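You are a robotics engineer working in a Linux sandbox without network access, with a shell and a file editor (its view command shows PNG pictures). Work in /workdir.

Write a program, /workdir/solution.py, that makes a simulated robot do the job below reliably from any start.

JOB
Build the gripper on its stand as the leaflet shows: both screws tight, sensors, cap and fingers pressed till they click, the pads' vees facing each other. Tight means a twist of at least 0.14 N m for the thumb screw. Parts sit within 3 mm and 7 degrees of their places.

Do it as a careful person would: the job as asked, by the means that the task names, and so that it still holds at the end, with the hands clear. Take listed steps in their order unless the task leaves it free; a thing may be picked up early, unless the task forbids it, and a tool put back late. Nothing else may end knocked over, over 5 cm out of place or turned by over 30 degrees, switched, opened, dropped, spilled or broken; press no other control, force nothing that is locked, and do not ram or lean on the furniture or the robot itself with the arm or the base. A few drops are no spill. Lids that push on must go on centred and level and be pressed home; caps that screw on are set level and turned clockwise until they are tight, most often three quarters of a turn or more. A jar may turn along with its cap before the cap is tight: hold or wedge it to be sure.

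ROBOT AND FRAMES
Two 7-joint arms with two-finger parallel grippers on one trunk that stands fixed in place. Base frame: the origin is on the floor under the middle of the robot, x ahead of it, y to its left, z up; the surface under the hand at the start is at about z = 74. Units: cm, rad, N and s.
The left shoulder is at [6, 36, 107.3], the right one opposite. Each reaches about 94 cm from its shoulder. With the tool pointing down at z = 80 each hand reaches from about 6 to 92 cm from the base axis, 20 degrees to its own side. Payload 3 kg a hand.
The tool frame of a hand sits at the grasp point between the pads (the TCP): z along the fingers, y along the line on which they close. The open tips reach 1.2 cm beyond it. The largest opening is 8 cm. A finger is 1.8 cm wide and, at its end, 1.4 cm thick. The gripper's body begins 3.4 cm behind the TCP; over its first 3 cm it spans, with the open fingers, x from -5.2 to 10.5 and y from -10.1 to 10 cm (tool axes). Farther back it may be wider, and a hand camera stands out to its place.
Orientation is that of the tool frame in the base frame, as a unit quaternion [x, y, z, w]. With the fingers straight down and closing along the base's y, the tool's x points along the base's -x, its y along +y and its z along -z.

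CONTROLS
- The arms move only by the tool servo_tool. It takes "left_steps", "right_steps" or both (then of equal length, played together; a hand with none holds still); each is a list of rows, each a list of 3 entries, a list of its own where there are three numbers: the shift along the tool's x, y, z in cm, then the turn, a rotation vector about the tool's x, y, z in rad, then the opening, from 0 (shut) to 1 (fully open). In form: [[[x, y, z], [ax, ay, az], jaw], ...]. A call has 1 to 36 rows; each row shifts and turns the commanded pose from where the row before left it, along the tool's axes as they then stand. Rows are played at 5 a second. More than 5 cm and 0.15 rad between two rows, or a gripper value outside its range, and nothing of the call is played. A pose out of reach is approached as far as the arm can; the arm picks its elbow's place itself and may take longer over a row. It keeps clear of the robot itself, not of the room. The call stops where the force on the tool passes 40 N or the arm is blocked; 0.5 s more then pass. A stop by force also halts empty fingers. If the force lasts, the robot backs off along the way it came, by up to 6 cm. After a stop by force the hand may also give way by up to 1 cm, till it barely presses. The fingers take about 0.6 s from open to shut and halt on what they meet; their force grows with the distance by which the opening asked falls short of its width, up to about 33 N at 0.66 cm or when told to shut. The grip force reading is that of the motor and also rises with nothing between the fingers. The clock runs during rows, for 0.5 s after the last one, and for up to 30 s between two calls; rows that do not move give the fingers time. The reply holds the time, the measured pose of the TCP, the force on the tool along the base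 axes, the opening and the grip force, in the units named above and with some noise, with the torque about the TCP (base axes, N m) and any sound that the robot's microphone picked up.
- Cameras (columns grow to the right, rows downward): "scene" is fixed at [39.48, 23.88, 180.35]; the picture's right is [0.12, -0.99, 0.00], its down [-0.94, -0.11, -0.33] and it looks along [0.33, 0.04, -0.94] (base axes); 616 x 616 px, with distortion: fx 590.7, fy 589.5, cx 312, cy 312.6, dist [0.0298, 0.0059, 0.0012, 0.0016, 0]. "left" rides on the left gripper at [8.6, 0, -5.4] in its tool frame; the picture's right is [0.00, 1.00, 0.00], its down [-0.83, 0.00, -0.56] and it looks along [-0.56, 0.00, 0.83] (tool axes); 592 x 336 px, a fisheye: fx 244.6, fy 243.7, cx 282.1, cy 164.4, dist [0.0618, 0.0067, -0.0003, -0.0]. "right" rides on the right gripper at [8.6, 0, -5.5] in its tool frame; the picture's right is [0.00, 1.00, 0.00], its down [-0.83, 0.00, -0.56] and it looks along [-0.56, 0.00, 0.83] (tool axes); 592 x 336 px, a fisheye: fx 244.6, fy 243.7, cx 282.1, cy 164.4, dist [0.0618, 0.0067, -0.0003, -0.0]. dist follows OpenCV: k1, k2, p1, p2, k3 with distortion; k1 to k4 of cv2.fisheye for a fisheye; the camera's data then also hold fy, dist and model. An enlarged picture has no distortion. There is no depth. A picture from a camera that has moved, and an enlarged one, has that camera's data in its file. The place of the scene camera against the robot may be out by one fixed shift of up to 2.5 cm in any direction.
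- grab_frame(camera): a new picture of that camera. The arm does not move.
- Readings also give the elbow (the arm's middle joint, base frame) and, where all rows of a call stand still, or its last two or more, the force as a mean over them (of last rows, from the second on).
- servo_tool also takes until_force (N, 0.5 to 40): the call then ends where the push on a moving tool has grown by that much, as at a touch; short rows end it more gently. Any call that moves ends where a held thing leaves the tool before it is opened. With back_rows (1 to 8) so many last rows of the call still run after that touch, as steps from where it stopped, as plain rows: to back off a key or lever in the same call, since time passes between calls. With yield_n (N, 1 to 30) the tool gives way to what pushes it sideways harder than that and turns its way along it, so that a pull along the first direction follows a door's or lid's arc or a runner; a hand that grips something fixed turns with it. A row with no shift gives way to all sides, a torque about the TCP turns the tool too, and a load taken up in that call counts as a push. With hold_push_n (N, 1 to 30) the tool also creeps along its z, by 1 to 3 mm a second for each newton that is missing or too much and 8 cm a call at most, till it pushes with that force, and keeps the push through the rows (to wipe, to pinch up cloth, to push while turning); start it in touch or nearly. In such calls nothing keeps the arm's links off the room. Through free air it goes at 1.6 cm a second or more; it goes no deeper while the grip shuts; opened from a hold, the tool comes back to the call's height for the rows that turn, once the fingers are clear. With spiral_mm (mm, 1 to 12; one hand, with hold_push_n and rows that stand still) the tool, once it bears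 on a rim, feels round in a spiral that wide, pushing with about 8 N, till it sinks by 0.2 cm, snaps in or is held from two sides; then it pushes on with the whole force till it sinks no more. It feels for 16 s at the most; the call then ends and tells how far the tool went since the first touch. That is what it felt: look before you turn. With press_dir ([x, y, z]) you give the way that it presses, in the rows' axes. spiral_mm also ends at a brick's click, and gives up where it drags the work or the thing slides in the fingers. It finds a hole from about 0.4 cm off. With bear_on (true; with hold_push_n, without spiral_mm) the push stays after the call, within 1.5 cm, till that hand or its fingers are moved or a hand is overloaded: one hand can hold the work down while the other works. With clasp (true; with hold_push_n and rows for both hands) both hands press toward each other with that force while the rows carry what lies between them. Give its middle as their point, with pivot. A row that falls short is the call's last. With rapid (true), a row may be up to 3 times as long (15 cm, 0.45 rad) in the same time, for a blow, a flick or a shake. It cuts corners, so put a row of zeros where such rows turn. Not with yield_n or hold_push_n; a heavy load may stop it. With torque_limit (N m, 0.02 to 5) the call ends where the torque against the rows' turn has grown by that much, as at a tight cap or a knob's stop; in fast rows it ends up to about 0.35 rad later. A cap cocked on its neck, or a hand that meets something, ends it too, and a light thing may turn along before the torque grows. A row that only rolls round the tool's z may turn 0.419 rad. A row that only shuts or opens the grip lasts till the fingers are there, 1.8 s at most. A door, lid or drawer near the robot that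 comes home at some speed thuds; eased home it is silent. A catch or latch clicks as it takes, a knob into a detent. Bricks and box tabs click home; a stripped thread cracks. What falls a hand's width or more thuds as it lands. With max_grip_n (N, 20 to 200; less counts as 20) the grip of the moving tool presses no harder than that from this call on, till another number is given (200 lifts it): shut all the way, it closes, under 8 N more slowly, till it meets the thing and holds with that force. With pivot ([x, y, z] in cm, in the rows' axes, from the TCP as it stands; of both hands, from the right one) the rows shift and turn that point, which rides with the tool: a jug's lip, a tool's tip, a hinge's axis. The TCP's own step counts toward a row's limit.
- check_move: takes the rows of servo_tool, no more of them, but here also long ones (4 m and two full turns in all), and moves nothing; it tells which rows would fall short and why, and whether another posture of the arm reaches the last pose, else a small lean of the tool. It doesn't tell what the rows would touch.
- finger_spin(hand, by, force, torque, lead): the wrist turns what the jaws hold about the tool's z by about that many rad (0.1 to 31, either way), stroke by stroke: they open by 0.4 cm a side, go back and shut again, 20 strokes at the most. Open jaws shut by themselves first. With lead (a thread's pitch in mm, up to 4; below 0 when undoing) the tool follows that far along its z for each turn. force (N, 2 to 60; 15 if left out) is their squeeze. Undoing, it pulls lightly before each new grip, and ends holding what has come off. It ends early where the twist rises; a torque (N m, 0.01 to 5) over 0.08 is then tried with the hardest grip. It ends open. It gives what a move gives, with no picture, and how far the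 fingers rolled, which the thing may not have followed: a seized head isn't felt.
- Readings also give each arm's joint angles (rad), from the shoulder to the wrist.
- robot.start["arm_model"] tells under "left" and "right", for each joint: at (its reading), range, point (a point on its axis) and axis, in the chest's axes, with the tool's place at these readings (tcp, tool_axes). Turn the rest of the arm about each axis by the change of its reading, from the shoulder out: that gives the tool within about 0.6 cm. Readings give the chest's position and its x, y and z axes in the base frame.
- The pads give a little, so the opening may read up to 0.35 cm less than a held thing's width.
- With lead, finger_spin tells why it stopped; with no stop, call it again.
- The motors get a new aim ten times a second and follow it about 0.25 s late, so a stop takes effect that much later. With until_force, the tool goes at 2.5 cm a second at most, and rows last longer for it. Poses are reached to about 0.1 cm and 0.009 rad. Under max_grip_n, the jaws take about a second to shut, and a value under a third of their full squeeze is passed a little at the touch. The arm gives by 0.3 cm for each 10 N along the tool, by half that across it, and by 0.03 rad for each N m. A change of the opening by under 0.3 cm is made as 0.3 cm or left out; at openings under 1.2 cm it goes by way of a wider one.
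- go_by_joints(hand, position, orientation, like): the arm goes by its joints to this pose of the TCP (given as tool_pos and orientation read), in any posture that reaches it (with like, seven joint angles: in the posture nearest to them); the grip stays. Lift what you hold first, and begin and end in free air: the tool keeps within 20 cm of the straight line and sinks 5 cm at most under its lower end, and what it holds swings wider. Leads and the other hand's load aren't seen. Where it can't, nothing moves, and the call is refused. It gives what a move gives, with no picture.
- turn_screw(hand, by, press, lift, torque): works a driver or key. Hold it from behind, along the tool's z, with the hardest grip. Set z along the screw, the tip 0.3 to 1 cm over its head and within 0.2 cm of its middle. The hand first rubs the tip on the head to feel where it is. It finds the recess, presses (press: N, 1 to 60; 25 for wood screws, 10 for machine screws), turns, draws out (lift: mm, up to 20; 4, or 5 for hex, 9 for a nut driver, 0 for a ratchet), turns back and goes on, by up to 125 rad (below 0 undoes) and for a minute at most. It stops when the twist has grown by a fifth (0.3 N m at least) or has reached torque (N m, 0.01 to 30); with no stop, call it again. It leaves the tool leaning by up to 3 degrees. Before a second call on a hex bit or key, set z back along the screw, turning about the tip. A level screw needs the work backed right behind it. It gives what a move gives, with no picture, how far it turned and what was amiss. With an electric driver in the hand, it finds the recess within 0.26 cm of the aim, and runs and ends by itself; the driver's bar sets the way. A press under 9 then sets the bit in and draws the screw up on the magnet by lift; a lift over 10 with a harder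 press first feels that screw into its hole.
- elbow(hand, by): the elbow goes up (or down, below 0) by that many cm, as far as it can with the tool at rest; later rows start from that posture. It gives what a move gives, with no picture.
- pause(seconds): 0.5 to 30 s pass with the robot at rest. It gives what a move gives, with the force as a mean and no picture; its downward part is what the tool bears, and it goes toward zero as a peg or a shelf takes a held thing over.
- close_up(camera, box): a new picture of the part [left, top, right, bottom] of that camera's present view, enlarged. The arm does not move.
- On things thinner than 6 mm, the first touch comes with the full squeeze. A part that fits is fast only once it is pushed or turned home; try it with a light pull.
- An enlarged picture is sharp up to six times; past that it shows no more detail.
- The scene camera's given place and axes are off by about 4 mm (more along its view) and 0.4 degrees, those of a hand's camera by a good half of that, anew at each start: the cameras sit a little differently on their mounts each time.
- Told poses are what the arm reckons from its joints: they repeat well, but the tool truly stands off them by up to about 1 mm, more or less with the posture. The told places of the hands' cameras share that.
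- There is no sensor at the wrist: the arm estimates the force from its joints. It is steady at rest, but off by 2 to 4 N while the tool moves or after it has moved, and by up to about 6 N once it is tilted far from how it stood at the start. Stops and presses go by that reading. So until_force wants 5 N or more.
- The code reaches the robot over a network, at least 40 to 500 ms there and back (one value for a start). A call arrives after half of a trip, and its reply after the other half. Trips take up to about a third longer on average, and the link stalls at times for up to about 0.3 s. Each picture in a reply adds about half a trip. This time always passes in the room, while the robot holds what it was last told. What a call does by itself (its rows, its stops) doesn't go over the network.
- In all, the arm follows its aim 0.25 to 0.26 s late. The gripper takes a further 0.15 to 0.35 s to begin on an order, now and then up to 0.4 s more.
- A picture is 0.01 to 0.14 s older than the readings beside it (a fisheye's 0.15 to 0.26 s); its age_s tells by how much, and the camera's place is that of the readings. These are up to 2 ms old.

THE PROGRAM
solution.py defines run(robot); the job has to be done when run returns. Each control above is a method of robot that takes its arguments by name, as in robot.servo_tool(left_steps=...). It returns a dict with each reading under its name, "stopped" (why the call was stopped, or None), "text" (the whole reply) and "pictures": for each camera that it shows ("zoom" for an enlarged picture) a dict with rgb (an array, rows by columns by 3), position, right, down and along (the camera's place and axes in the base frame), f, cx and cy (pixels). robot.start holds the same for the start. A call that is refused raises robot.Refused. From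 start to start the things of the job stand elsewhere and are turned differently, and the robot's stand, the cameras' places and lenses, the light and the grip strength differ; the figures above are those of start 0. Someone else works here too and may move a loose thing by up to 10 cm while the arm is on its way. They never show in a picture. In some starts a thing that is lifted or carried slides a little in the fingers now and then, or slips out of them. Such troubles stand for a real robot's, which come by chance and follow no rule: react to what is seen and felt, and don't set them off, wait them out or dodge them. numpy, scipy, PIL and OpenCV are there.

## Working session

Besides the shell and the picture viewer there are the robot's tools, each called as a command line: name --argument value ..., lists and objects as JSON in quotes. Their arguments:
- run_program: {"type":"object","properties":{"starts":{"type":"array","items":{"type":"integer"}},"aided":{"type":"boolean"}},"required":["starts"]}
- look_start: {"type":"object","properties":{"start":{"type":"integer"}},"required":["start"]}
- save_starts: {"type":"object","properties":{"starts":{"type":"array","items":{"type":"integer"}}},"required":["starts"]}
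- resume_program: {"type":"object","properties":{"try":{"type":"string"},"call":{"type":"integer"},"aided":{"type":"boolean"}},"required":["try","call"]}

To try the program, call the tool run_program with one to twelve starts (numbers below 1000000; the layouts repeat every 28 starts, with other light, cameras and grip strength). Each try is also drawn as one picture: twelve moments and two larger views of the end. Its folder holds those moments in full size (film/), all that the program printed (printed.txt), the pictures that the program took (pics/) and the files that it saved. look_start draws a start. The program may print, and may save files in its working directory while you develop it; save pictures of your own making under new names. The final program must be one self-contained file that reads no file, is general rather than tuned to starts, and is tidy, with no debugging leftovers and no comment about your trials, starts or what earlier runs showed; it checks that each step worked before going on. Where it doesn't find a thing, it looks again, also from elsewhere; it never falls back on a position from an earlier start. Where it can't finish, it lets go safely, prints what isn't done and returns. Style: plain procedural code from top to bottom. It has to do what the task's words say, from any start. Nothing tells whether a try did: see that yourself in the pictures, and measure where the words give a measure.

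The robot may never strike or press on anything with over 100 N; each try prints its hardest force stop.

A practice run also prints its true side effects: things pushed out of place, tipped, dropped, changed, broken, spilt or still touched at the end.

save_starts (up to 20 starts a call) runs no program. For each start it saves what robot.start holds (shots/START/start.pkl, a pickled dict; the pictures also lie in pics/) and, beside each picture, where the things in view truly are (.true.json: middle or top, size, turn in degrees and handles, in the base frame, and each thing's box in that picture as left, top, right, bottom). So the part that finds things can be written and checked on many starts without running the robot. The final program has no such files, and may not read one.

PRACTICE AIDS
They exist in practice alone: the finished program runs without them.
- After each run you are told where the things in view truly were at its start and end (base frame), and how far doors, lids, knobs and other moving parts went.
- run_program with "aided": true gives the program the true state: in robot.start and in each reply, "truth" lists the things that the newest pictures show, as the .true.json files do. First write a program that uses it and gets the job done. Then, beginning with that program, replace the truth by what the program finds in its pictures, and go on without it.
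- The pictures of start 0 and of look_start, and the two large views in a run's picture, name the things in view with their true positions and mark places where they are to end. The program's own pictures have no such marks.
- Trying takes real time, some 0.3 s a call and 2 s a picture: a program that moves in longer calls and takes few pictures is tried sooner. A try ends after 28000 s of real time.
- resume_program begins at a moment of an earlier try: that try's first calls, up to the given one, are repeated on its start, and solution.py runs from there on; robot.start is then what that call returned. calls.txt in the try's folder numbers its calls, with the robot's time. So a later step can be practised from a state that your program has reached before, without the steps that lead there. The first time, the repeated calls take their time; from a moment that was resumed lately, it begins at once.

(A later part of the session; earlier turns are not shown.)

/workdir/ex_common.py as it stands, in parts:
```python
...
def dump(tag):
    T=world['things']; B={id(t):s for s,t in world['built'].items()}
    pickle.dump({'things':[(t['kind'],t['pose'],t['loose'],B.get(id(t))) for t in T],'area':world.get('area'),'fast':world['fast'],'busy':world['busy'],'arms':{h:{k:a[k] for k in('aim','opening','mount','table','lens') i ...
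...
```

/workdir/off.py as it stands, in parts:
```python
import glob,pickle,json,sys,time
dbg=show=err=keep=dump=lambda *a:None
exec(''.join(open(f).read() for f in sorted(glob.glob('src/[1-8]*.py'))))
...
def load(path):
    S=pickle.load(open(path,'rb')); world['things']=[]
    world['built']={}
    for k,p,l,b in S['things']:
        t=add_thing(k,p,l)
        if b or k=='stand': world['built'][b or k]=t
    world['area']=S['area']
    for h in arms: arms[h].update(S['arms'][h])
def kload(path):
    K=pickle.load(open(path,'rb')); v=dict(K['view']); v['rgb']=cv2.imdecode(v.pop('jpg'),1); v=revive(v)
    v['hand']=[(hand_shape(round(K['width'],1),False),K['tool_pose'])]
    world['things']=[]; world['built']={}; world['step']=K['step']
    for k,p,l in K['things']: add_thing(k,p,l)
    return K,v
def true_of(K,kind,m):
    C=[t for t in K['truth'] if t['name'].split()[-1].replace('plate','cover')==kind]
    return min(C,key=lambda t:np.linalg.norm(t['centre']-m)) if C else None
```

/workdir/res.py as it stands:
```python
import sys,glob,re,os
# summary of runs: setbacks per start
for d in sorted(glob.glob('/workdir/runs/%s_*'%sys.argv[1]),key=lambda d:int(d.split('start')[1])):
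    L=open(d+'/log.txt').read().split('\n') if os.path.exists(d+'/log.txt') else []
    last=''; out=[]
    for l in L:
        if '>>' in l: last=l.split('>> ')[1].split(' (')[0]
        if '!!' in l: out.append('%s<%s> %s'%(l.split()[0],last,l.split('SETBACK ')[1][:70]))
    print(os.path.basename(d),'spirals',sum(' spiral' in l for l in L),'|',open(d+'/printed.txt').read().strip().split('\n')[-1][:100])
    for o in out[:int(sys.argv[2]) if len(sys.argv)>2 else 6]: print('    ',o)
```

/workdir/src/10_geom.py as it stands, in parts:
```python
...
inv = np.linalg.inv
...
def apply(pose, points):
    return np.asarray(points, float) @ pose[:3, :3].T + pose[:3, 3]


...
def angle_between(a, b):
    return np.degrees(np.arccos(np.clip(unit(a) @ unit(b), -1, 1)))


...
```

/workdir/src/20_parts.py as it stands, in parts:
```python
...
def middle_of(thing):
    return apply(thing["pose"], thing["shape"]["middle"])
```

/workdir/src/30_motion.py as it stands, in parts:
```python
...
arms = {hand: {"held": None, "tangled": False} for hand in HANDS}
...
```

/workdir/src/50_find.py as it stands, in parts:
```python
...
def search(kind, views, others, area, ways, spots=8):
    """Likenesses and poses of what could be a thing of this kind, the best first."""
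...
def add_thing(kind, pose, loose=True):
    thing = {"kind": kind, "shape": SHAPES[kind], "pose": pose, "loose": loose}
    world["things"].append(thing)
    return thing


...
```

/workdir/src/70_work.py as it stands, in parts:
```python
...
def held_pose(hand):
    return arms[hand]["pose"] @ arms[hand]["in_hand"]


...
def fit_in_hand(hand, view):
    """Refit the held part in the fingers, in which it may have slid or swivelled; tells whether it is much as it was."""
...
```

run_program --starts '[14,15,16,17,18,19,20,21,23,24]' --aided true

```text
start 14: the program ran to its end; ended at 1097 s after 387 calls; force stops 1, the hardest at 40 N; side effects: none; picture: runs/027_start14/film.png
truly, at the start (base frame, cm): gripper housing middle [61.6, 34.9, 76.4], turned -132.0 degrees; steel piston middle [61.8, 13.0, 75.8], turned -97.0 degrees; brass bush middle [72.7, 37.8, 74.5], turned 61.0 degrees; red wedge middle [88.7, 44.4, 74.6], turned -27.0 degrees; base jaw middle [79.1, 4.7, 75.6], turned -23.0 degrees; orange vee pad middle [59.6, -21.8, 74.9], turned 17.0 degrees; base jaw middle [56.1, 5.3, 75.6], turned 149.0 degrees; orange vee pad middle [61.8, 4.5, 74.9], turned 57.0 degrees; cover plate middle [71.5, 52.5, 75.4], turned -84.0 degrees; blue finger middle [63.1, 23.9, 74.9], turned 71.0 degrees; blue finger middle [76.2, -11.8, 74.9], turned 99.0 degrees; thumb screw middle [78.5, -2.9, 74.7], turned -178.0 degrees; yellow sensor middle [58.9, -6.9, 74.6], turned -149.0 degrees; thumb screw middle [80.7, -21.4, 74.8], turned -99.0 degrees; yellow sensor middle [61.2, -12.4, 74.6], turned 71.0 degrees; grease cap middle [66.7, -16.0, 77.0], turned -90.0 degrees
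truly, at the end (base frame, cm): gripper housing middle [72.0, 20.0, 79.4], turned 90.0 degrees; steel piston middle [72.0, 20.0, 79.8], turned 79.0 degrees; brass bush middle [72.0, 20.0, 79.9], turned -116.0 degrees; red wedge middle [72.0, 20.1, 81.0], turned -89.0 degrees; base jaw middle [72.0, 23.0, 82.0], turned 90.0 degrees; orange vee pad middle [72.1, 17.5, 87.9], turned -90.0 degrees; base jaw middle [72.0, 17.1, 82.0], turned -90.0 degrees; orange vee pad middle [72.0, 22.7, 87.9], turned 91.0 degrees; cover plate middle [72.0, 20.0, 82.0], turned 90.0 degrees; blue finger middle [72.0, 22.9, 85.4], turned 90.0 degrees; blue finger middle [72.0, 17.2, 85.4], turned -180.0 degrees; thumb screw middle [69.9, 24.2, 83.0], turned 13.0 degrees; yellow sensor middle [69.9, 15.8, 82.2], turned -101.0 degrees; thumb screw middle [74.0, 15.8, 83.0], turned 60.0 degrees; yellow sensor middle [74.0, 24.2, 82.2], turned 149.0 degrees; grease cap middle [72.0, 20.0, 82.7], turned -142.0 degrees
Setback: the sensor is not where it was
Setback: the fingers did not get hold of the finger
The gripper is built.

start 15: the program ran to its end; ended at 1126 s after 383 calls; force stops 0; side effects: none; picture: runs/027_start15/film.png
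truly, at the start (base frame, cm): gripper housing middle [67.6, 37.8, 76.4], turned 179.0 degrees; steel piston middle [81.5, 33.1, 75.8], turned -27.0 degrees; brass bush middle [61.5, 28.9, 74.5], turned -72.0 degrees; red wedge middle [64.2, 23.7, 74.6], turned -116.0 degrees; base jaw middle [82.4, 18.3, 75.6], turned 114.0 degrees; orange vee pad middle [57.5, -0.1, 74.9], turned 21.0 degrees; base jaw middle [79.2, -7.4, 75.6], turned -18.0 degrees; orange vee pad middle [58.0, -11.8, 74.9], turned 115.0 degrees; cover plate middle [63.3, 52.1, 74.2], turned -96.0 degrees; blue finger middle [61.3, 12.6, 74.9], turned -99.0 degrees; blue finger middle [57.0, 21.0, 74.9], turned -63.0 degrees; thumb screw middle [68.2, 11.2, 74.8], turned -96.0 degrees; yellow sensor middle [65.1, -24.3, 74.6], turned 69.0 degrees; thumb screw middle [63.7, 18.7, 74.7], turned -145.0 degrees; yellow sensor middle [79.0, -16.1, 74.6], turned -81.0 degrees; grease cap middle [66.7, -16.0, 77.0], turned -90.0 degrees
truly, at the end (base frame, cm): gripper housing middle [72.0, 20.0, 79.4], turned 90.0 degrees; steel piston middle [72.0, 20.1, 79.8], turned 150.0 degrees; brass bush middle [72.1, 20.0, 79.9], turned -71.0 degrees; red wedge middle [72.0, 20.1, 81.0], turned -90.0 degrees; base jaw middle [72.1, 17.1, 82.0], turned -90.0 degrees; orange vee pad middle [72.1, 17.4, 87.9], turned -90.0 degrees; base jaw middle [72.1, 22.9, 82.0], turned 90.0 degrees; orange vee pad middle [72.1, 22.6, 87.9], turned 90.0 degrees; cover plate middle [72.1, 20.0, 82.0], turned 90.0 degrees; blue finger middle [72.1, 17.1, 85.4], turned 180.0 degrees; blue finger middle [72.1, 22.8, 85.4], turned 180.0 degrees; thumb screw middle [70.0, 24.2, 83.0], turned 155.0 degrees; yellow sensor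 middle [70.0, 15.8, 82.2], turned 172.0 degrees; thumb screw middle [74.1, 15.8, 83.0], turned 82.0 degrees; yellow sensor middle [74.1, 24.2, 82.2], turned 30.0 degrees; grease cap middle [72.0, 20.0, 82.7], turned -128.0 degrees
Setback: the wedge is not where it was
Setback: the fingers did not get hold of the cap
Setback: the right hand fell short
The gripper is built.

start 16: the program ran to its end; ended at 1125 s after 403 calls; force stops 0; side effects: none; picture: runs/027_start16/film.png
truly, at the start (base frame, cm): gripper housing middle [74.0, 20.5, 76.4], turned 91.0 degrees; steel piston middle [68.2, 19.1, 75.8], turned -178.0 degrees; brass bush middle [65.9, -2.7, 74.5], turned 40.0 degrees; red wedge middle [58.9, 26.7, 74.6], turned 97.0 degrees; base jaw middle [83.7, 3.4, 75.6], turned 3.0 degrees; orange vee pad middle [64.4, -29.0, 74.9], turned -126.0 degrees; base jaw middle [60.5, -6.1, 75.6], turned 166.0 degrees; orange vee pad middle [80.7, -17.4, 74.9], turned -68.0 degrees; cover plate middle [67.5, 35.0, 74.2], turned -94.0 degrees; blue finger middle [63.4, -19.9, 74.9], turned -82.0 degrees; blue finger middle [82.2, -36.1, 74.9], turned -36.0 degrees; thumb screw middle [60.9, -22.9, 74.7], turned 164.0 degrees; yellow sensor middle [77.7, -9.3, 74.9], turned -26.0 degrees; thumb screw middle [85.0, -14.3, 74.8], turned -92.0 degrees; yellow sensor middle [63.0, -43.0, 74.6], turned -24.0 degrees; grease cap middle [71.7, -36.0, 77.0], turned -90.0 degrees
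truly, at the end (base frame, cm): gripper housing middle [77.0, 0.0, 79.4], turned 90.0 degrees; steel piston middle [76.9, 0.0, 79.8], turned -10.0 degrees; brass bush middle [77.0, 0.1, 79.9], turned -152.0 degrees; red wedge middle [76.9, 0.0, 81.0], turned 90.0 degrees; base jaw middle [77.0, 2.9, 82.0], turned 90.0 degrees; orange vee pad middle [77.0, 2.6, 87.9], turned 90.0 degrees; base jaw middle [77.0, -2.9, 82.0], turned -90.0 degrees; orange vee pad middle [77.0, -2.7, 87.9], turned -90.0 degrees; cover plate middle [77.0, 0.0, 82.0], turned 90.0 degrees; blue finger middle [77.0, -2.9, 85.4], turned -90.0 degrees; blue finger middle [77.0, 2.8, 85.4], turned 90.0 degrees; thumb screw middle [79.0, -4.2, 83.0], turned 115.0 degrees; yellow sensor middle [74.9, -4.2, 82.2], turned -111.0 degrees; thumb screw middle [74.9, 4.2, 83.0], turned 81.0 degrees; yellow sensor middle [79.0, 4.2, 82.2], turned 80.0 degrees; grease cap middle [77.0, 0.0, 82.7], turned -82.0 degrees
Setback: the sensor does not go in
The gripper is built.

start 17: the program ran to its end; ended at 1146 s after 370 calls; force stops 1, the hardest at 40 N; side effects: none; picture: runs/027_start17/film.png
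truly, at the start (base frame, cm): gripper housing middle [82.5, 31.1, 76.4], turned -80.0 degrees; steel piston middle [61.3, 18.3, 75.8], turned -2.0 degrees; brass bush middle [70.0, 21.8, 74.5], turned -31.0 degrees; red wedge middle [67.9, 28.1, 74.6], turned -38.0 degrees; base jaw middle [66.2, 6.3, 75.6], turned 136.0 degrees; orange vee pad middle [64.3, 13.7, 74.9], turned -68.0 degrees; base jaw middle [86.1, -22.9, 75.6], turned 11.0 degrees; orange vee pad middle [83.2, 0.9, 74.9], turned -139.0 degrees; cover plate middle [65.3, 44.5, 74.2], turned -78.0 degrees; blue finger middle [69.5, 15.0, 74.9], turned 96.0 degrees; blue finger middle [77.5, -14.0, 74.9], turned 81.0 degrees; thumb screw middle [81.6, -11.1, 74.7], turned 157.0 degrees; yellow sensor middle [61.7, -6.6, 74.6], turned -178.0 degrees; thumb screw middle [84.8, 8.2, 74.7], turned 117.0 degrees; yellow sensor middle [61.1, -21.1, 74.6], turned -4.0 degrees; grease cap middle [71.7, -21.0, 77.0], turned -90.0 degrees
truly, at the end (base frame, cm): gripper housing middle [77.0, 15.0, 79.4], turned -90.0 degrees; steel piston middle [77.0, 15.1, 79.8], turned 172.0 degrees; brass bush middle [77.0, 15.1, 79.9], turned -150.0 degrees; red wedge middle [77.0, 15.1, 81.0], turned -90.0 degrees; base jaw middle [77.1, 12.2, 82.0], turned -90.0 degrees; orange vee pad middle [77.0, 12.5, 87.9], turned -91.0 degrees; base jaw middle [77.1, 18.2, 82.0], turned 90.0 degrees; orange vee pad middle [77.1, 17.9, 87.9], turned 89.0 degrees; cover plate middle [77.0, 15.1, 82.0], turned 90.0 degrees; blue finger middle [77.1, 18.1, 85.4], turned 179.0 degrees; blue finger middle [77.1, 12.3, 85.4], turned 179.0 degrees; thumb screw middle [75.0, 19.2, 83.0], turned 102.0 degrees; yellow sensor middle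 [79.1, 19.2, 82.2], turned 91.0 degrees; thumb screw middle [79.0, 10.8, 83.0], turned 5.0 degrees; yellow sensor middle [74.9, 10.8, 82.2], turned -122.0 degrees; grease cap middle [77.0, 15.0, 82.7], turned -107.0 degrees
The gripper is built.

start 18: the program ran to its end; ended at 1129 s after 410 calls; force stops 0; side effects: none; picture: runs/027_start18/film.png
truly, at the start (base frame, cm): gripper housing middle [76.8, 27.3, 76.4], turned -124.0 degrees; steel piston middle [63.0, 2.8, 75.8], turned 45.0 degrees; brass bush middle [59.1, 15.9, 74.5], turned 37.0 degrees; red wedge middle [77.8, 38.2, 74.6], turned -119.0 degrees; base jaw middle [59.9, 23.5, 75.6], turned -36.0 degrees; orange vee pad middle [76.1, -19.2, 74.9], turned -46.0 degrees; base jaw middle [55.9, -8.5, 75.6], turned -46.0 degrees; orange vee pad middle [72.8, -12.6, 74.9], turned 34.0 degrees; cover plate middle [70.5, 43.5, 75.4], turned -90.0 degrees; blue finger middle [66.1, 14.4, 74.9], turned -66.0 degrees; blue finger middle [75.5, -28.9, 74.9], turned 100.0 degrees; thumb screw middle [82.7, -10.3, 74.8], turned -12.0 degrees; yellow sensor middle [73.6, -6.2, 74.6], turned -133.0 degrees; thumb screw middle [57.1, -16.3, 74.8], turned -98.0 degrees; yellow sensor middle [59.7, -22.6, 74.6], turned 42.0 degrees; grease cap middle [66.7, -26.0, 77.0], turned -90.0 degrees
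truly, at the end (base frame, cm): gripper housing middle [72.0, 10.0, 79.4], turned 90.0 degrees; steel piston middle [72.0, 9.9, 79.8], turned -123.0 degrees; brass bush middle [72.0, 9.9, 79.9], turned 7.0 degrees; red wedge middle [72.0, 9.9, 81.0], turned 90.0 degrees; base jaw middle [72.0, 12.8, 82.0], turned 91.0 degrees; orange vee pad middle [72.0, 12.5, 87.9], turned 91.0 degrees; base jaw middle [72.1, 7.0, 82.0], turned -90.0 degrees; orange vee pad middle [72.0, 7.4, 87.9], turned -89.0 degrees; cover plate middle [72.1, 10.0, 82.0], turned 90.0 degrees; blue finger middle [72.0, 12.7, 85.4], turned 91.0 degrees; blue finger middle [72.1, 7.1, 85.4], turned -90.0 degrees; thumb screw middle [74.1, 5.8, 83.0], turned 48.0 degrees; yellow sensor middle [74.1, 14.2, 82.2], turned 57.0 degrees; thumb screw middle [70.0, 14.2, 83.0], turned 8.0 degrees; yellow sensor middle [70.0, 5.8, 82.2], turned -146.0 degrees; grease cap middle [72.0, 10.0, 82.7], turned 111.0 degrees
Setback: the bush does not go in
Setback: the cover slipped out of the fingers
Setback: the pad is not where it was
Setback: the pad sits too badly in the fingers
Setback: the right hand fell short
Setback: go_by_joints was refused (it found no way there; nothing moved)
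The gripper is built.

start 19: the program ran to its end; ended at 783 s after 295 calls; force stops 0; side effects: gripper jaw on the floor; picture: runs/027_start19/film.png
truly, at the start (base frame, cm): gripper housing middle [73.4, 35.7, 76.4], turned -95.0 degrees; steel piston middle [81.2, 46.3, 75.8], turned -128.0 degrees; brass bush middle [66.1, 44.2, 74.5], turned 92.0 degrees; red wedge middle [73.0, 45.7, 74.6], turned 180.0 degrees; base jaw middle [56.2, -15.4, 75.6], turned 14.0 degrees; orange vee pad middle [83.5, 6.1, 74.9], turned -71.0 degrees; base jaw middle [80.9, 21.8, 75.6], turned -92.0 degrees; orange vee pad middle [77.2, -2.8, 74.9], turned -7.0 degrees; cover plate middle [80.5, 57.1, 74.2], turned -88.0 degrees; blue finger middle [74.3, -16.5, 74.9], turned -168.0 degrees; blue finger middle [80.8, 14.9, 74.9], turned -166.0 degrees; thumb screw middle [56.4, 7.5, 74.8], turned -69.0 degrees; yellow sensor middle [74.0, 6.9, 74.6], turned -21.0 degrees; thumb screw middle [54.4, -2.6, 74.7], turned 150.0 degrees; yellow sensor middle [60.7, -0.8, 74.6], turned -38.0 degrees; grease cap middle [66.7, -16.0, 77.0], turned -90.0 degrees
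truly, at the end (base frame, cm): gripper housing middle [72.0, 20.0, 79.4], turned 90.0 degrees; steel piston middle [72.0, 20.0, 79.8], turned 36.0 degrees; brass bush middle [72.0, 20.0, 79.9], turned -88.0 degrees; red wedge middle [72.0, 20.0, 81.0], turned 89.0 degrees; base jaw middle [29.0, -12.4, 1.6], turned 148.0 degrees; orange vee pad middle [83.5, 6.1, 74.9], turned -71.0 degrees; base jaw middle [71.9, 17.1, 82.0], turned -90.0 degrees; orange vee pad middle [77.2, -2.8, 74.9], turned -7.0 degrees; cover plate middle [80.5, 57.1, 74.2], turned -88.0 degrees; blue finger middle [74.3, -16.5, 74.9], turned -168.0 degrees; blue finger middle [80.8, 14.9, 74.9], turned -166.0 degrees; thumb screw middle [56.4, 7.5, 74.8], turned -69.0 degrees; yellow sensor middle [74.0, 6.9, 74.6], turned -21.0 degrees; thumb screw middle [54.4, -2.6, 74.7], turned 150.0 degrees; yellow sensor middle [60.7, -0.8, 74.6], turned -38.0 degrees; grease cap middle [66.7, -16.0, 77.0], turned -90.0 degrees
Setback: the bush is not where it was
Setback: the jaw slipped out of the fingers
Setback: the jaw is not where it was
Setback: no jaw is to be seen
Setback: the jaw is not where it was
Setback: no jaw is to be seen
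Setback: the jaw is not where it was
Setback: no jaw is to be seen
Setback: the jaw is not where it was
Setback: no jaw is to be seen
Setback: no jaw is to be seen
Not finished (no jaw is to be seen). Still to be mounted: second jaw, cover, first screw, second screw, cap, first sensor, second sensor, first finger, second finger, first pad, second pad.

start 20: the program ran to its end; ended at 1259 s after 410 calls; force stops 1, the hardest at 40 N; side effects: none; picture: runs/027_start20/film.png
truly, at the start (base frame, cm): gripper housing middle [69.4, 32.1, 76.4], turned -91.0 degrees; steel piston middle [62.4, 34.6, 75.8], turned 16.0 degrees; brass bush middle [73.1, 3.4, 74.5], turned 95.0 degrees; red wedge middle [75.8, 44.8, 74.6], turned 57.0 degrees; base jaw middle [62.7, 18.3, 75.6], turned 71.0 degrees; orange vee pad middle [56.2, 11.1, 74.9], turned -140.0 degrees; base jaw middle [54.6, 19.3, 75.6], turned 138.0 degrees; orange vee pad middle [82.0, 10.8, 74.9], turned -114.0 degrees; cover plate middle [79.8, 34.9, 74.2], turned -71.0 degrees; blue finger middle [62.2, 23.2, 74.9], turned -6.0 degrees; blue finger middle [79.7, 18.3, 74.9], turned -137.0 degrees; thumb screw middle [72.1, -9.7, 74.7], turned 149.0 degrees; yellow sensor middle [73.2, -4.3, 74.6], turned -124.0 degrees; thumb screw middle [70.7, -22.8, 74.7], turned 121.0 degrees; yellow sensor middle [82.0, -8.8, 74.6], turned -158.0 degrees; grease cap middle [66.7, -21.0, 77.0], turned -90.0 degrees
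truly, at the end (base frame, cm): gripper housing middle [72.0, 15.0, 79.4], turned 90.0 degrees; steel piston middle [72.0, 14.9, 79.8], turned -170.0 degrees; brass bush middle [72.0, 14.9, 79.9], turned -159.0 degrees; red wedge middle [72.0, 14.9, 81.0], turned -90.0 degrees; base jaw middle [72.0, 12.0, 82.0], turned -90.0 degrees; orange vee pad middle [72.1, 12.3, 87.9], turned -89.0 degrees; base jaw middle [72.0, 17.8, 82.0], turned 90.0 degrees; orange vee pad middle [72.0, 17.5, 87.9], turned 91.0 degrees; cover plate middle [72.1, 14.9, 82.0], turned -90.0 degrees; blue finger middle [72.0, 12.1, 85.4], turned -180.0 degrees; blue finger middle [72.0, 17.7, 85.4], turned 90.0 degrees; thumb screw middle [74.1, 10.8, 83.0], turned 83.0 degrees; yellow sensor middle [70.0, 10.8, 82.2], turned -109.0 degrees; thumb screw middle [69.9, 19.2, 83.0], turned 85.0 degrees; yellow sensor middle [74.0, 19.2, 82.2], turned 115.0 degrees; grease cap middle [72.0, 15.0, 82.7], turned 60.0 degrees
Setback: the pad is not where it was
Setback: the finger does not go in
The gripper is built.

start 21: the program ran to its end; ended at 1060 s after 361 calls; force stops 0; side effects: none; picture: runs/027_start21/film.png
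truly, at the start (base frame, cm): gripper housing middle [73.3, 24.5, 76.4], turned 83.0 degrees; steel piston middle [56.8, 23.9, 75.8], turned -62.0 degrees; brass bush middle [57.9, 37.2, 74.5], turned -52.0 degrees; red wedge middle [61.6, 28.4, 74.6], turned 86.0 degrees; base jaw middle [61.0, 17.1, 75.6], turned 172.0 degrees; orange vee pad middle [63.2, -3.4, 74.9], turned -156.0 degrees; base jaw middle [74.4, -30.6, 75.6], turned 10.0 degrees; orange vee pad middle [73.6, -20.3, 74.9], turned 120.0 degrees; cover plate middle [83.6, 39.8, 74.2], turned -60.0 degrees; blue finger middle [73.9, 14.7, 74.9], turned -76.0 degrees; blue finger middle [64.3, 10.6, 74.9], turned 72.0 degrees; thumb screw middle [78.8, -25.8, 74.7], turned -19.0 degrees; yellow sensor middle [81.4, -4.5, 74.6], turned -37.0 degrees; thumb screw middle [68.5, -37.3, 74.7], turned -128.0 degrees; yellow sensor middle [87.8, -21.2, 74.6], turned -75.0 degrees; grease cap middle [66.7, -31.0, 77.0], turned -90.0 degrees
truly, at the end (base frame, cm): gripper housing middle [72.0, 5.0, 79.4], turned -90.0 degrees; steel piston middle [72.1, 5.0, 79.8], turned 104.0 degrees; brass bush middle [72.0, 5.0, 79.9], turned 110.0 degrees; red wedge middle [72.1, 5.1, 81.0], turned -90.0 degrees; base jaw middle [72.0, 2.2, 82.0], turned -91.0 degrees; orange vee pad middle [72.0, 7.9, 87.9], turned 89.0 degrees; base jaw middle [72.0, 8.2, 82.0], turned 91.0 degrees; orange vee pad middle [72.1, 2.5, 87.9], turned -91.0 degrees; cover plate middle [72.0, 5.0, 82.0], turned -91.0 degrees; blue finger middle [72.0, 2.3, 85.4], turned -91.0 degrees; blue finger middle [72.0, 8.1, 85.4], turned 89.0 degrees; thumb screw middle [70.0, 9.2, 83.0], turned 75.0 degrees; yellow sensor middle [74.1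, 9.2, 82.2], turned 61.0 degrees; thumb screw middle [74.1, 0.8, 83.0], turned 74.0 degrees; yellow sensor middle [70.0, 0.8, 82.2], turned -79.0 degrees; grease cap middle [72.0, 5.0, 82.7], turned -94.0 degrees
Setback: the bush is not where it was
The gripper is built.

start 23: the program ran to its end; ended at 942 s after 329 calls; force stops 1, the hardest at 40 N; side effects: none; picture: runs/027_start23/film.png
truly, at the start (base frame, cm): gripper housing middle [59.9, 44.3, 76.4], turned -32.0 degrees; steel piston middle [64.7, 20.5, 75.8], turned -26.0 degrees; brass bush middle [75.7, 39.6, 74.5], turned -156.0 degrees; red wedge middle [67.5, 30.6, 74.6], turned 161.0 degrees; base jaw middle [57.9, -0.4, 75.6], turned -9.0 degrees; orange vee pad middle [60.3, 17.6, 74.9], turned 119.0 degrees; base jaw middle [59.5, 23.6, 75.6], turned 99.0 degrees; orange vee pad middle [56.1, -21.5, 74.9], turned 163.0 degrees; cover plate middle [76.0, 52.7, 74.2], turned -80.0 degrees; blue finger middle [79.0, 13.8, 74.9], turned -125.0 degrees; blue finger middle [59.6, -8.9, 74.9], turned -28.0 degrees; thumb screw middle [78.0, -10.0, 74.7], turned -141.0 degrees; yellow sensor middle [86.7, -9.7, 74.6], turned 127.0 degrees; thumb screw middle [81.5, 3.6, 74.7], turned 167.0 degrees; yellow sensor middle [73.5, -0.7, 74.6], turned 25.0 degrees; grease cap middle [66.7, -21.0, 77.0], turned -90.0 degrees
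truly, at the end (base frame, cm): gripper housing middle [72.0, 15.0, 79.4], turned -90.0 degrees; steel piston middle [72.0, 15.1, 79.8], turned 151.0 degrees; brass bush middle [72.0, 15.1, 79.9], turned 22.0 degrees; red wedge middle [72.0, 15.1, 81.0], turned 89.0 degrees; base jaw middle [72.0, 12.3, 82.0], turned -90.0 degrees; orange vee pad middle [72.1, 17.6, 87.9], turned 90.0 degrees; base jaw middle [72.1, 17.9, 82.0], turned 90.0 degrees; orange vee pad middle [72.0, 12.6, 87.9], turned -90.0 degrees; cover plate middle [72.0, 15.1, 82.0], turned -91.0 degrees; blue finger middle [72.1, 17.9, 85.4], turned 90.0 degrees; blue finger middle [72.0, 12.3, 85.4], turned -90.0 degrees; thumb screw middle [74.0, 10.8, 83.0], turned 99.0 degrees; yellow sensor middle [74.1, 19.2, 82.2], turned 84.0 degrees; thumb screw middle [70.0, 19.3, 83.0], turned 89.0 degrees; yellow sensor middle [69.9, 10.9, 82.2], turned -116.0 degrees; grease cap middle [72.0, 15.0, 82.7], turned 25.0 degrees
The gripper is built.

start 24: the program ran to its end; ended at 353 s after 132 calls; force stops 0; side effects: none; picture: runs/027_start24/film.png
truly, at the start (base frame, cm): gripper housing middle [66.6, 45.7, 76.4], turned -170.0 degrees; steel piston middle [62.2, 53.5, 75.8], turned -57.0 degrees; brass bush middle [62.4, 34.7, 74.5], turned 115.0 degrees; red wedge middle [82.2, 27.1, 74.6], turned 85.0 degrees; base jaw middle [75.0, -11.0, 75.6], turned 91.0 degrees; orange vee pad middle [60.7, 2.3, 74.9], turned 61.0 degrees; base jaw middle [68.6, -21.9, 75.6], turned 20.0 degrees; orange vee pad middle [63.4, 22.3, 74.9], turned 76.0 degrees; cover plate middle [69.6, 56.6, 75.4], turned -85.0 degrees; blue finger middle [57.8, 16.5, 74.9], turned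 -5.0 degrees; blue finger middle [80.1, 34.9, 74.9], turned -176.0 degrees; thumb screw middle [61.8, 29.2, 74.7], turned -141.0 degrees; yellow sensor middle [56.1, 24.5, 74.6], turned 69.0 degrees; thumb screw middle [82.9, 30.4, 74.8], turned 83.0 degrees; yellow sensor middle [56.9, -6.9, 74.6], turned -50.0 degrees; grease cap middle [66.7, -11.0, 77.0], turned -90.0 degrees
truly, at the end (base frame, cm): gripper housing middle [72.0, 25.0, 79.4], turned 90.0 degrees; steel piston middle [72.0, 25.0, 79.8], turned 123.0 degrees; brass bush middle [72.0, 25.0, 79.9], turned -68.0 degrees; red wedge middle [82.5, 26.8, 74.6], turned 127.0 degrees; base jaw middle [75.0, -11.0, 75.6], turned 91.0 degrees; orange vee pad middle [60.7, 2.3, 74.9], turned 61.0 degrees; base jaw middle [68.6, -21.9, 75.6], turned 20.0 degrees; orange vee pad middle [63.4, 22.3, 74.9], turned 76.0 degrees; cover plate middle [69.6, 56.6, 75.4], turned -85.0 degrees; blue finger middle [57.8, 16.5, 74.9], turned -5.0 degrees; blue finger middle [80.1, 34.9, 74.9], turned -176.0 degrees; thumb screw middle [61.8, 29.2, 74.7], turned -141.0 degrees; yellow sensor middle [56.1, 24.5, 74.6], turned 69.0 degrees; thumb screw middle [82.9, 30.4, 74.8], turned 83.0 degrees; yellow sensor middle [56.9, -6.9, 74.6], turned -50.0 degrees; grease cap middle [66.7, -11.0, 77.0], turned -90.0 degrees
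Setback: the bush is not where it was
Setback: the wedge slipped out of the fingers
Setback: the wedge slipped out of the fingers
Setback: the wedge slipped out of the fingers
Setback: the wedge slipped out of the fingers
Setback: the wedge slipped out of the fingers
Not finished (the wedge slipped out of the fingers). Still to be mounted: wedge, first jaw, second jaw, cover, first screw, second screw, cap, first sensor, second sensor, first finger, second finger, first pad, second pad.
```

```bash
cd /workdir; python3 res.py 027 8; echo; awk '/>> (moving the )?wedge/{f=1} f' runs/027_start24/log.txt | cut -c1-150 | head -30; echo; grep -B8 -A2 "jaw slipped" runs/027_start19/log.txt | cut -c1-170
```

```text
027_start14 spirals 7 | The gripper is built.
     249:42<moving the sensor left> the sensor is not where it was [ 60.76 -13.5 79.68]
     334:54<finger left> the fingers did not get hold of the finger [68.96 40.23 75.46]
027_start15 spirals 3 | The gripper is built.
     71:11<moving the wedge left> the wedge is not where it was [63.65 24.21 79.74]
     219:38<cap left> the fingers did not get hold of the cap [ 66.6 -15.89 79.76]
     251:44<sensor right> the right hand fell short [ 69.11 7.28 101.08]
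027_start16 spirals 10 | The gripper is built.
     293:49<sensor left> the sensor does not go in [79.32 6.11 87.27]
027_start17 spirals 5 | The gripper is built.
027_start18 spirals 2 | The gripper is built.
     79:12<bush left> the bush does not go in [72.37 10.4 84.44]
     147:27<cover left> the cover slipped out of the fingers [70.52 42.88 90. ]
     341:60<pad right> the pad is not where it was [ 76.26 -19.08 80.08]
     356:64<pad right> the pad sits too badly in the fingers [72.19 7.26 91.25]
     358:64<pad right> the right hand fell short [73.9 -2.54 89.72]
     362:64<pad right> go_by_joints was refused (it found no way there; nothing moved) [ 73.0
027_start19 spirals 2 | Not finished (no jaw is to be seen). Still to be mounted: second jaw, cover, first screw, second scr
     58:8<bush left> the bush is not where it was [65.89 44.28 79.92]
     97:17<jaw left> the jaw slipped out of the fingers [ 56.51 -14.54 86.05]
     134:23<moving the jaw left> the jaw is not where it was [70.33 50.62 79.99]
     153:25<moving the jaw left> no jaw is to be seen [ 65.84 -41.81 100.38]
     175:28<moving the jaw right> the jaw is not where it was [45.85 14.68 78.99]
     195:30<moving the jaw right> no jaw is to be seen [ 66.11 -37.96 107.82]
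     216:33<moving the jaw left> the jaw is not where it was [71.05 53.19 79.47]
     235:35<moving the jaw left> no jaw is to be seen [ 66.02 -41.72 100.37]
027_start20 spirals 10 | The gripper is built.
     31:2<moving the pad left> the pad is not where it was [81.53 10.82 80. ]
     303:50<finger right> the finger does not go in [71.91 11.2 88.95]
027_start21 spirals 6 | The gripper is built.
     60:8<bush left> the bush is not where it was [57.63 37.28 79.91]
027_start23 spirals 3 | The gripper is built.
027_start24 spirals 0 | Not finished (the wedge slipped out of the fingers). Still to be mounted: wedge, first jaw, second j
     58:8<bush left> the bush is not where it was [62.24 34.74 79.93]
     83:14<moving the wedge left> the wedge slipped out of the fingers [82.17 27.15 77.16]
     95:17<moving the wedge left> the wedge slipped out of the fingers [82.25 27.2 77.16]
     107:20<moving the wedge left> the wedge slipped out of the fingers [82.09 26.93 77.24]
     119:23<moving the wedge left> the wedge slipped out of the fingers [82.28 26.89 77.22]
     131:26<moving the wedge left> the wedge slipped out of the fingers [82.32 26.9 77.24]

77:13 >> moving the wedge left (wedge .00 216.00 rough) [77.5 45. ]
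79:13 look wedge (.90) [-.04 -.18 -.03] TRUE ([ .05 0. -.01] 0)
81:14 at part [-.04 -.03 -.06] False
82:14 width 3.61 3.99
83:14 ** servo_tool [] row 2 (left hand): the held thing left the tool; the commanded pose is now the measured one
83:14 !! SETBACK the wedge slipped out of the fingers [82.17 27.15 77.16]
89:16 missing []
89:16 >> moving the wedge left (wedge .00 216.00 rough) [77.5 45. ]
91:16 look wedge (.87) [-.1 -.12 -.03] TRUE ([ .11 .04 -.03] 0)
93:17 at part [ .05 -.05 -.04] False
94:17 width 2.58 3.75
95:17 ** servo_tool [] row 2 (left hand): the held thing left the tool; the commanded pose is now the measured one
95:17 !! SETBACK the wedge slipped out of the fingers [82.25 27.2 77.16]
101:19 missing []
101:19 >> moving the wedge left (wedge .00 216.00 rough) [77.5 45. ]
103:19 look wedge (.90) [-.08 -.1 -.02] TRUE ([ .08 -.02 -.02] 0)
105:20 at part [-.01 .03 -.03] False
106:20 width 2.65 3.21
107:20 ** servo_tool [] row 2 (left hand): the held thing left the tool; the commanded pose is now the measured one
107:20 !! SETBACK the wedge slipped out of the fingers [82.09 26.93 77.24]
113:22 missing []
113:22 >> moving the wedge left (wedge .00 216.00 rough) [77.5 45. ]
115:22 look wedge (.90) [-.05 -.11 -.01] TRUE ([ .04 -.05 -.03] 0)
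117:23 at part [-.03 .01 -.02] False
118:23 width 2.60 3.22
119:23 ** servo_tool [] row 2 (left hand): the held thing left the tool; the commanded pose is now the measured one
119:23 !! SETBACK the wedge slipped out of the fingers [82.28 26.89 77.22]
125:25 missing []
125:25 >> moving the wedge left (wedge .00 216.00 rough) [77.5 45. ]
127:25 look wedge (.91) [-.06 -.14 -.04] TRUE ([ .08 0. -.01] 0)

90:15 refit housing [ .06 -.02 0. ] -.12 .86 315
90:15 refit wedge [ .02 .02 -.01] .00 .94 106
90:15 confirm wedge .93 0 [ .02 .02 -0. ] TRUE ([ .07 .03 -.17] 0)
90:16 >> jaw left (jaw 0 2.80 y 180 0)
92:16 look jaw (.80) [ .1 -.06 .05] TRUE ([-.06 -.01 -.13] 0)
94:17 at part [ .02 -.05 .03] False
95:17 width .95 1.00
97:17 ** servo_tool [] row 5 (left hand): the held thing left the tool; the commanded pose is now the measured one
97:17 !! SETBACK the jaw slipped out of the fingers [ 56.51 -14.54 86.05]
98:17 ** servo_tool ['heard: thud, thud, thud'] 
104:19 in seat? () TRUE ([ 8.98 4.77 -6.57] 0)
```

```bash
cd /workdir; for s in 14 15 18 19 20 21 24; do grep -B1 "not where" runs/027_start$s/log.txt | head -1 | cut -c1-150; done; echo; for p in "14 334" "15 219" "15 251"; do set -- $p; awk -F: -v c=$2 '$1>=c-6 && $1<=c+12' runs/027_start$1/log.txt | grep -v refit | cut -c1-170; echo; done
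```

```text
249:41 look sensor (-.00 -.02 -.03) [0. 0. 0.] TRUE ([-8.26 5.92 -.04] 90)
71:10 look wedge (.00 -.03 -.03) [-.19 .1 -0. ] TRUE ([ 3.28 6.75 -.07] 0)
341:59 look pad (.00 -.03 -.03) [ .01 -.01 -0. ] TRUE ([-3.36 6.49 -.01] 0)
58:7 look bush (.00 -.03 -.03) [0. 0. 0.] TRUE ([-3.28 -7.23 0. ] 0)
31:1 look pad (.00 -.03 -.03) [-.1 .03 0. ] TRUE ([-.04 -5.56 -.02] 0)
60:7 look bush (.00 -.03 -.03) [ .02 .07 -0. ] TRUE ([ 7.54 -2.42 -.01] 0)
58:7 look bush (.00 -.03 -.03) [-.01 -.02 -0. ] TRUE ([ .27 7.73 -0. ] 0)

329:53 >> finger left (finger 0 3.80 y 0 73)
331:53 look finger (.92) [.14 .19 .04] TRUE ([-.04 -.09 -.07] 94)
333:54 at part [ .05 -.07 0. ] False
334:54 ** servo_tool [] row 1 (left hand): the force on the tool passed its limit at 40 N (the readings are from after the stop); the commanded pose is now the mea
334:54 width 2.23 1.75
334:54 !! SETBACK the fingers did not get hold of the finger [68.96 40.23 75.46]
340:56 missing []
340:56 >> finger left (finger 0 3.80 y 0 73)
342:56 look finger (.92) [ .04 .08 -0. ] TRUE ([-.16 -.09 -.07] 94)
344:57 at part [ .02 -.01 .03] False
345:57 width 1.65 1.75

215:36 confirm screw .66 0 [ .02 -.06 -0. ] TRUE ([-.01 .07 -.09] 0)
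215:37 >> cap left (cap 0 1.10 y 0 0)
217:37 look cap (.89) [-.11 -.02 .02] TRUE ([-.04 -.02 -.07] 0)
219:38 at part [-.22 .08 -1.67] False
219:38 width 3.17 1.60
219:38 !! SETBACK the fingers did not get hold of the cap [ 66.6 -15.89 79.76]
226:40 missing []
226:40 >> cap left (cap 0 1.10 y 0 7)
229:40 look cap (.89) [-.11 .06 .01] TRUE ([-.02 -.07 -.07] 0)
231:41 at part [ .04 -.03 .07] False

245:43 look sensor (.69) [-.18 -.01 -.04] TRUE ([-.07 .02 -0. ] 90)
247:44 at part [-.04 -.05 -0. ] False
248:44 width 1.12 1.28
251:44 !! SETBACK the right hand fell short [ 69.11 7.28 101.08]
254:44 untangle right [ 64. -78. -68. 142. -65. 94. 30.]
263:46 missing []
263:46 >> sensor right (sensor 0 3.10 y 0 70)
```

```bash
cd /workdir; for p in "16 293" "18 79" "20 303" "18 362"; do set -- $p; awk -F: -v c=$2 '$1>=c-19 && $1<=c+1' runs/027_start$1/log.txt | cut -c1-170; echo; done
```

```text
275:45 in hand [ .18 -.03 .56] ray .19 22.30 (.63 .80) TRUE ([ .12 .01 -.17] 0)
275:45 refit cover [-.04 .13 -.02] -.10 .95 142
277:46 in hand [-.1 -.01 .01] ray .08 -.56 (.77 .77) TRUE ([-.1 -.01 -.69] 22)
277:46 refit cover [-.01 0. -.01] .15 1.04 124
278:47 entry [.02 .03 2.35]
279:47 down [.08 .02 1.53] [-1.4 -.1 .2] ['row 5 (left hand): FORCE']
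280:47 spiral [ .2 1.12 -.25] [-1.5 -.1 .1] ['the left went: [.13, 1.1, -1.75]', 'row 4 (left hand): SANK']
283:47 in hand [-.01 .01 .03] ray .02 -1.15 (.84 .84) TRUE ([-.02 .08 -.68] 22)
283:47 refit cover [-.05 0. -.01] .69 1.01 132
284:48 entry [-.01 .1 2.44]
285:48 down [-.04 .15 1.52] [-1. 1.1 1.8] ['row 5 (left hand): FORCE']
286:48 spiral [ .42 1.07 -.24] [-1.4 .7 1.2] ['the left went: [.41, .89, -1.75]', 'row 4 (left hand): SANK']
289:48 in hand [-.06 .01 .01] ray .06 .21 (.80 .80) TRUE ([-.01 .04 -.66] 21)
289:48 refit cover [ .06 .05 -.01] -.15 .98 128
290:49 entry [ .05 -.14 2.35]
291:49 down [ .02 -.13 1.51] [-.7 1.2 .9] ['row 4 (left hand): FORCE']
292:49 spiral [ .16 1.06 -.27] [-1.1 -1.1 .9] ['the left went: [.13, 1.16, -1.74]', 'row 4 (left hand): SANK']
293:49 !! SETBACK the sensor does not go in [79.32 6.11 87.27]

61:9 at part [ .02 .06 -.03] False
62:9 width 2.30 2.36
65:9 in hand [-.01 0. -.07] ray -.03 -.32 (.99 .93) TRUE ([ .16 .05 -.05] 0)
65:9 refit housing [-.05 -.05 .08] -.04 .79 274
65:9 refit piston [ .03 0. -0. ] .00 .79 34
66:10 entry [-.01 -.01 2.8 ]
67:10 down [ .03 -.06 2.19] [0. 1.4 .1] ['row 4 (left hand): FORCE']
70:10 in hand [-.01 .01 .02] ray .02 14.38 (.86 .87) TRUE ([.22 .08 .01] 15)
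70:10 refit housing [ .06 0. -.04] -.02 .82 268
70:10 refit piston [-.08 .01 0. ] .01 .82 41
71:11 entry [ .17 -.02 2.76]
72:11 down [ .18 -.01 2.22] [-.8 -1. 1.2] ['row 4 (left hand): FORCE']
75:11 in hand [ 0. -.01 -.02] ray -.01 6.24 (.93 .93) TRUE ([ .31 -.02 -.06] 6)
75:11 refit housing [ 0. 0. -0.] -.01 .88 256
75:11 refit piston [-.02 .01 0. ] -.00 .81 32
76:12 entry [-.21 -0. 2.83]
77:12 down [-.18 .02 .95] [-.7 .2 3.3] ['row 7 (left hand): FORCE']
78:12 spiral [-.02 .35 .95] [-1.4 -1.9 2.3] ['the left went: [.15, .34, .01]', 'row 4 (left hand): SANK']
79:12 !! SETBACK the bush does not go in [72.37 10.4 84.44]

287:47 in hand [-.12 -.05 -.01] ray .10 .04 (.78 .18) TRUE ([-.02 .05 .05] 1)
287:47 refit cover [-.11 .03 -0. ] .73 .86 74
287:47 refit jaw [-.14 .12 -0. ] -.18 .72 45
288:48 entry [ .21 -.16 2.27]
289:48 down [ .04 -.08 2.17] [-.5 -.9 5.1] ['row 3 (right hand): FORCE']
290:48 spiral [-.22 -.26 1.07] [-1.8 -1.2 3.3] ['the right went: [-.28, -.25, -1.1]', 'row 4 (right hand): SANK']
293:48 in hand [-.11 -.01 .04] ray .11 1.63 (.51 .44) TRUE ([-.06 .08 .05] 8)
293:48 refit cover [ .01 -.02 -0. ] .03 .86 75
293:48 refit jaw [-.11 .02 -0. ] -.04 .43 36
294:49 entry [-.06 .03 2.13]
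295:49 down [-.15 .11 2.07] [-2.4 -1.1 4.8] ['row 3 (right hand): FORCE']
296:49 spiral [-.17 .32 1.18] [-2.5 -.2 3.5] ['the right went: [-.04, .22, -.9]', 'row 4 (right hand): SANK']
299:49 in hand [-.03 -.01 -.04] ray .00 .03 (.54 .63) TRUE ([.11 .05 .11] 13)
299:49 refit cover [-0. -.02 -0. ] -.10 .83 73
299:49 refit jaw [0. 0. 0.] -.06 .68 6
300:50 entry [.13 .08 2.14]
301:50 down [.23 .12 2.18] [-1.9 -.5 3.6] ['row 3 (right hand): FORCE']
302:50 spiral [ .77 -.7 2.29] [-.6 .8 9.7] ['the right went: [.54, -.78, .14]']
303:50 !! SETBACK the finger does not go in [71.91 11.2 88.95]

347:62 missing []
347:62 >> pad right (pad .20 1.00 y 0 0)
349:62 look pad (.94) [-.13 -.08 .03] TRUE ([ .1 -.01 -.08] 0)
351:63 at part [ .02 -.01 .03] False
352:63 width 2.18 2.20
356:63 in hand [ .27 -.03 .24] ray -.08 -25.35 (.42 .55) TRUE ([ .1 -.01 .52] 1)
356:63 refit cover [.03 .18 .01] -.05 .77 83
356:63 refit finger [-.02 -.01 0. ] .37 .87 198
356:64 !! SETBACK the pad sits too badly in the fingers [72.19 7.26 91.25]
358:64 !! SETBACK the right hand fell short [73.9 -2.54 89.72]
361:64 untangle right [ 26. 65. -8. 24. 13. 104. -15.]
362:64 !! SETBACK go_by_joints was refused (it found no way there; nothing moved) [ 73.08 -3.89 100.05]
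```

```bash
cd /workdir; cat > hand_eval.py <<'EOF'
exec(open('off.py').read())
if len(sys.argv)>3: exec(open(sys.argv[3]).read())
out=[]
for f in sorted(sum([glob.glob('runs/%s_*/k_hand*.pkl'%r) for r in sys.argv[2].split(',')],[]))[int(sys.argv[1])::2]:
    K,v=kload(f); tag=f[6:8]+'/'+f.split('start')[1].replace('/k_hand','')[:-4]
    thing=add_thing(K['kind'],K['pose']); h=v['camera']; tool=K['tool']
    arms[h].update(held=thing,pose=tool,in_hand=inv(tool)@K['pose'],hold=K['hold'],width=K['width'])
    t=true_of(K,K['kind'],middle_of(thing))
    if t is None: continue
    fit_in_hand(h,v); P=held_pose(h)
    e=(t['centre']-apply(P,thing['shape']['middle']))@tool[:3,:3]; e0=(t['centre']-middle_of(thing))@tool[:3,:3]
    out.append((tag,K['kind'],K['hold']['angle'],e0,e,t.get('tilt',0),angle_between(K['pose'][:3,2],Z),angle_between(P[:3,2],Z)))
pickle.dump(out,open('/tmp/hand%s.pkl'%sys.argv[1],'wb'))
EOF
cat > hand.sh <<'EOF'
export OMP_NUM_THREADS=1 OPENBLAS_NUM_THREADS=1
python3 hand_eval.py 0 $@ & python3 hand_eval.py 1 $@; wait
python3 - <<'E'
import pickle,numpy as np
np.set_printoptions(precision=2,suppress=True)
R=sorted(sum([pickle.load(open('/tmp/hand%d.pkl'%i,'rb')) for i in(0,1)],[]),key=lambda r:r[0])
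bad=[r for r in R if np.hypot(r[4][0],r[4][2])>.36 or abs(r[5]-r[7])>4.5]
print(len(R),'bad',len(bad),'rms',np.sqrt(np.mean([r[4]**2 for r in R if not any(r is b for b in bad)],0)))
for r in bad: print(r[0],r[1],r[2],'before',r[3][[0,2]],'after',r[4][[0,2]],'tilt true %d before %d fit %d'%r[5:])
E
EOF
time bash hand.sh 026,027
```

```text
Traceback (most recent call last):
  File "/workdir/hand_eval.py", line 10, in <module>
    fit_in_hand(h,v); P=held_pose(h)
    ~~~~~~~~~~~^^^^^
  File "<string>", line 1315, in fit_in_hand
TypeError: <lambda>() got an unexpected keyword argument 'tool'
Traceback (most recent call last):
  File "/workdir/hand_eval.py", line 10, in <module>
    fit_in_hand(h,v); P=held_pose(h)
    ~~~~~~~~~~~^^^^^
  File "<string>", line 1315, in fit_in_hand
TypeError: <lambda>() got an unexpected keyword argument 'tool'
Traceback (most recent call last):
  File "<stdin>", line 3, in <module>
FileNotFoundError: [Errno 2] No such file or directory: '/tmp/hand0.pkl'

real	0m0.898s
user	0m1.229s
sys	0m0.167s
```

```bash
cd /workdir; sed -i 's/^dbg=show=err=keep=dump=lambda \*a:None/dbg=show=err=keep=dump=lambda *a,**k:None/' off.py; time bash hand.sh 026,027; grep -h " spiral" runs/027_*/log.txt runs/026_*/log.txt | wc -l; python3 - <<'EOF'
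import glob,re,collections
import numpy as np
C=collections.defaultdict(list);N=collections.Counter()
for f in sorted(glob.glob('/workdir/runs/02[67]_*/log.txt')):
    st=f.split('start')[1].split('/')[0]; first=False
    for l in open(f):
        w=l.split()
        if '>>' in l and 'moving' not in l: kind=w[2]; hand=w[3][0]; ang=l.split()[-1].strip(')'); first=True
        if w[1]=='down' and first: N[kind]+=1
        if w[1]=='spiral' and first:
            m=re.search(r'spiral \[(.*?)\]',l); v=[float(x) for x in m[1].split()]
            C[kind].append('%s%s@%s(%.2f %.2f)'%(st,hand,ang,v[0],v[1])); first=False
for k,v in C.items(): print(k,len(v),'of',N[k],' '.join(v).replace('0.','.'))
EOF
```

```text
284 bad 11 rms [0.12 0.06 0.08]
26/10_267_44 sensor 70 before [ 0.03 -0.05] after [ 0.01 -0.08] tilt true 7 before 0 fit 1
26/10_272_45 sensor 70 before [ 0.05 -0.1 ] after [ 0.05 -0.11] tilt true 7 before 0 fit 0
26/2_292_44 sensor 70 before [ 0.21 -0.03] after [-0.05 -0.33] tilt true 1 before 0 fit 14
26/2_326_49 sensor 70 before [ 0.19 -0.12] after [-0.03 -0.65] tilt true 1 before 0 fit 23
26/9_282_48 sensor 76 before [ 0.27 -0.27] after [ 0.49 -0.14] tilt true 0 before 0 fit 0
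27/16_277_45 sensor 70 before [-0.1  -0.69] after [-0.07 -0.65] tilt true 22 before 0 fit 0
27/16_283_46 sensor 70 before [-0.02 -0.68] after [-0.03 -0.69] tilt true 22 before 0 fit 1
27/16_289_47 sensor 70 before [-0.01 -0.66] after [ 0.01 -0.63] tilt true 21 before 0 fit 0
27/18_356_62 pad 0 before [0.1  0.52] after [-0.17  0.28] tilt true 1 before 0 fit 25
27/20_293_47 finger 74 before [-0.06  0.05] after [0.05 0.02] tilt true 8 before 0 fit 1
27/20_299_48 finger 74 before [0.11 0.11] after [0.14 0.15] tilt true 13 before 0 fit 0
87
housing 2 of 18 10l@0(.10 -.05) 11l@0(.00 .03)
piston 9 of 18 10l@0(-.06 -.06) 11l@0(-.13 .03) 13r@7(.19 .13) 7l@0(-.34 .07) 15l@0(-.13 .05) 17l@0(-.31 -.07) 19l@0(-.38 -.05) 20l@0(-.21 -.03) 21r@0(-.30 .16)
bush 8 of 35 10l@0(-.07 .11) 13r@0(-.20 -.16) 6l@0(-.22 .06) 7l@0(-.02 -.01) 16l@0(-.24 .04) 17l@0(-.10 .14) 18l@0(-.02 .35) 21l@0(-.07 -.03)
cap 15 of 15 10r@-7(.02 .09) 11r@0(.06 -.04) 12r@0(.01 -.16) 13r@0(.02 -.01) 2l@27(.04 .01) 7l@0(.01 .06) 9r@-14(.09 .13) 14l@7(-.09 -.05) 15l@7(.02 .05) 16r@0(-.07 -.03) 17l@27(-.07 -.05) 18r@0(.05 .01) 20r@14(-.12 .01) 21r@0(-.04 .00) 23l@14(-.05 -.02)
sensor 11 of 31 10l@70(-.16 -.47) 12l@83(-.03 -.12) 2l@70(-.00 .99) 7l@83(-.19 -.07) 14l@83(-.07 .01) 14l@83(-.16 -.18) 15l@76(-.10 -.09) 16l@70(.20 1.12) 16l@70(-.10 .01) 20l@83(.10 .07) 21l@76(-.10 -.05)
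finger 12 of 29 10r@73(-.25 .01) 10l@73(-.02 .26) 13r@73(-.05 .08) 13l@79(.06 .32) 7l@73(-.15 -.13) 14r@73(-.27 .25) 16r@79(-.11 .04) 16l@73(-.19 -.06) 17r@73(.02 -.17) 20r@74(-.22 -.26) 20l@73(-.17 .01) 23r@79(.05 .16)
screw 10 of 31 11r@66(.03 .07) 13r@60(-.08 -.18) 9r@60(.02 -.02) 14r@66(-.10 -.12) 16l@60(-.03 .07) 17r@60(.13 -.03) 20r@66(.15 -.14) 21r@60(.03 -.06) 21r@60(-.02 -.11) 23r@66(.15 -.08)
wedge 3 of 17 12l@0(-.22 -.09) 2l@0(.16 .26) 14l@0(-.19 -.15)
jaw 7 of 33 12l@-7(.11 -.05) 13r@0(-.07 -.23) 9r@-20(.32 -.15) 16l@0(.04 -.04) 19l@0(-.15 .09) 20l@0(-.09 -.14) 20l@0(-.10 -.07)
real	0m16.130s
user	0m30.791s
sys	0m0.495s
```

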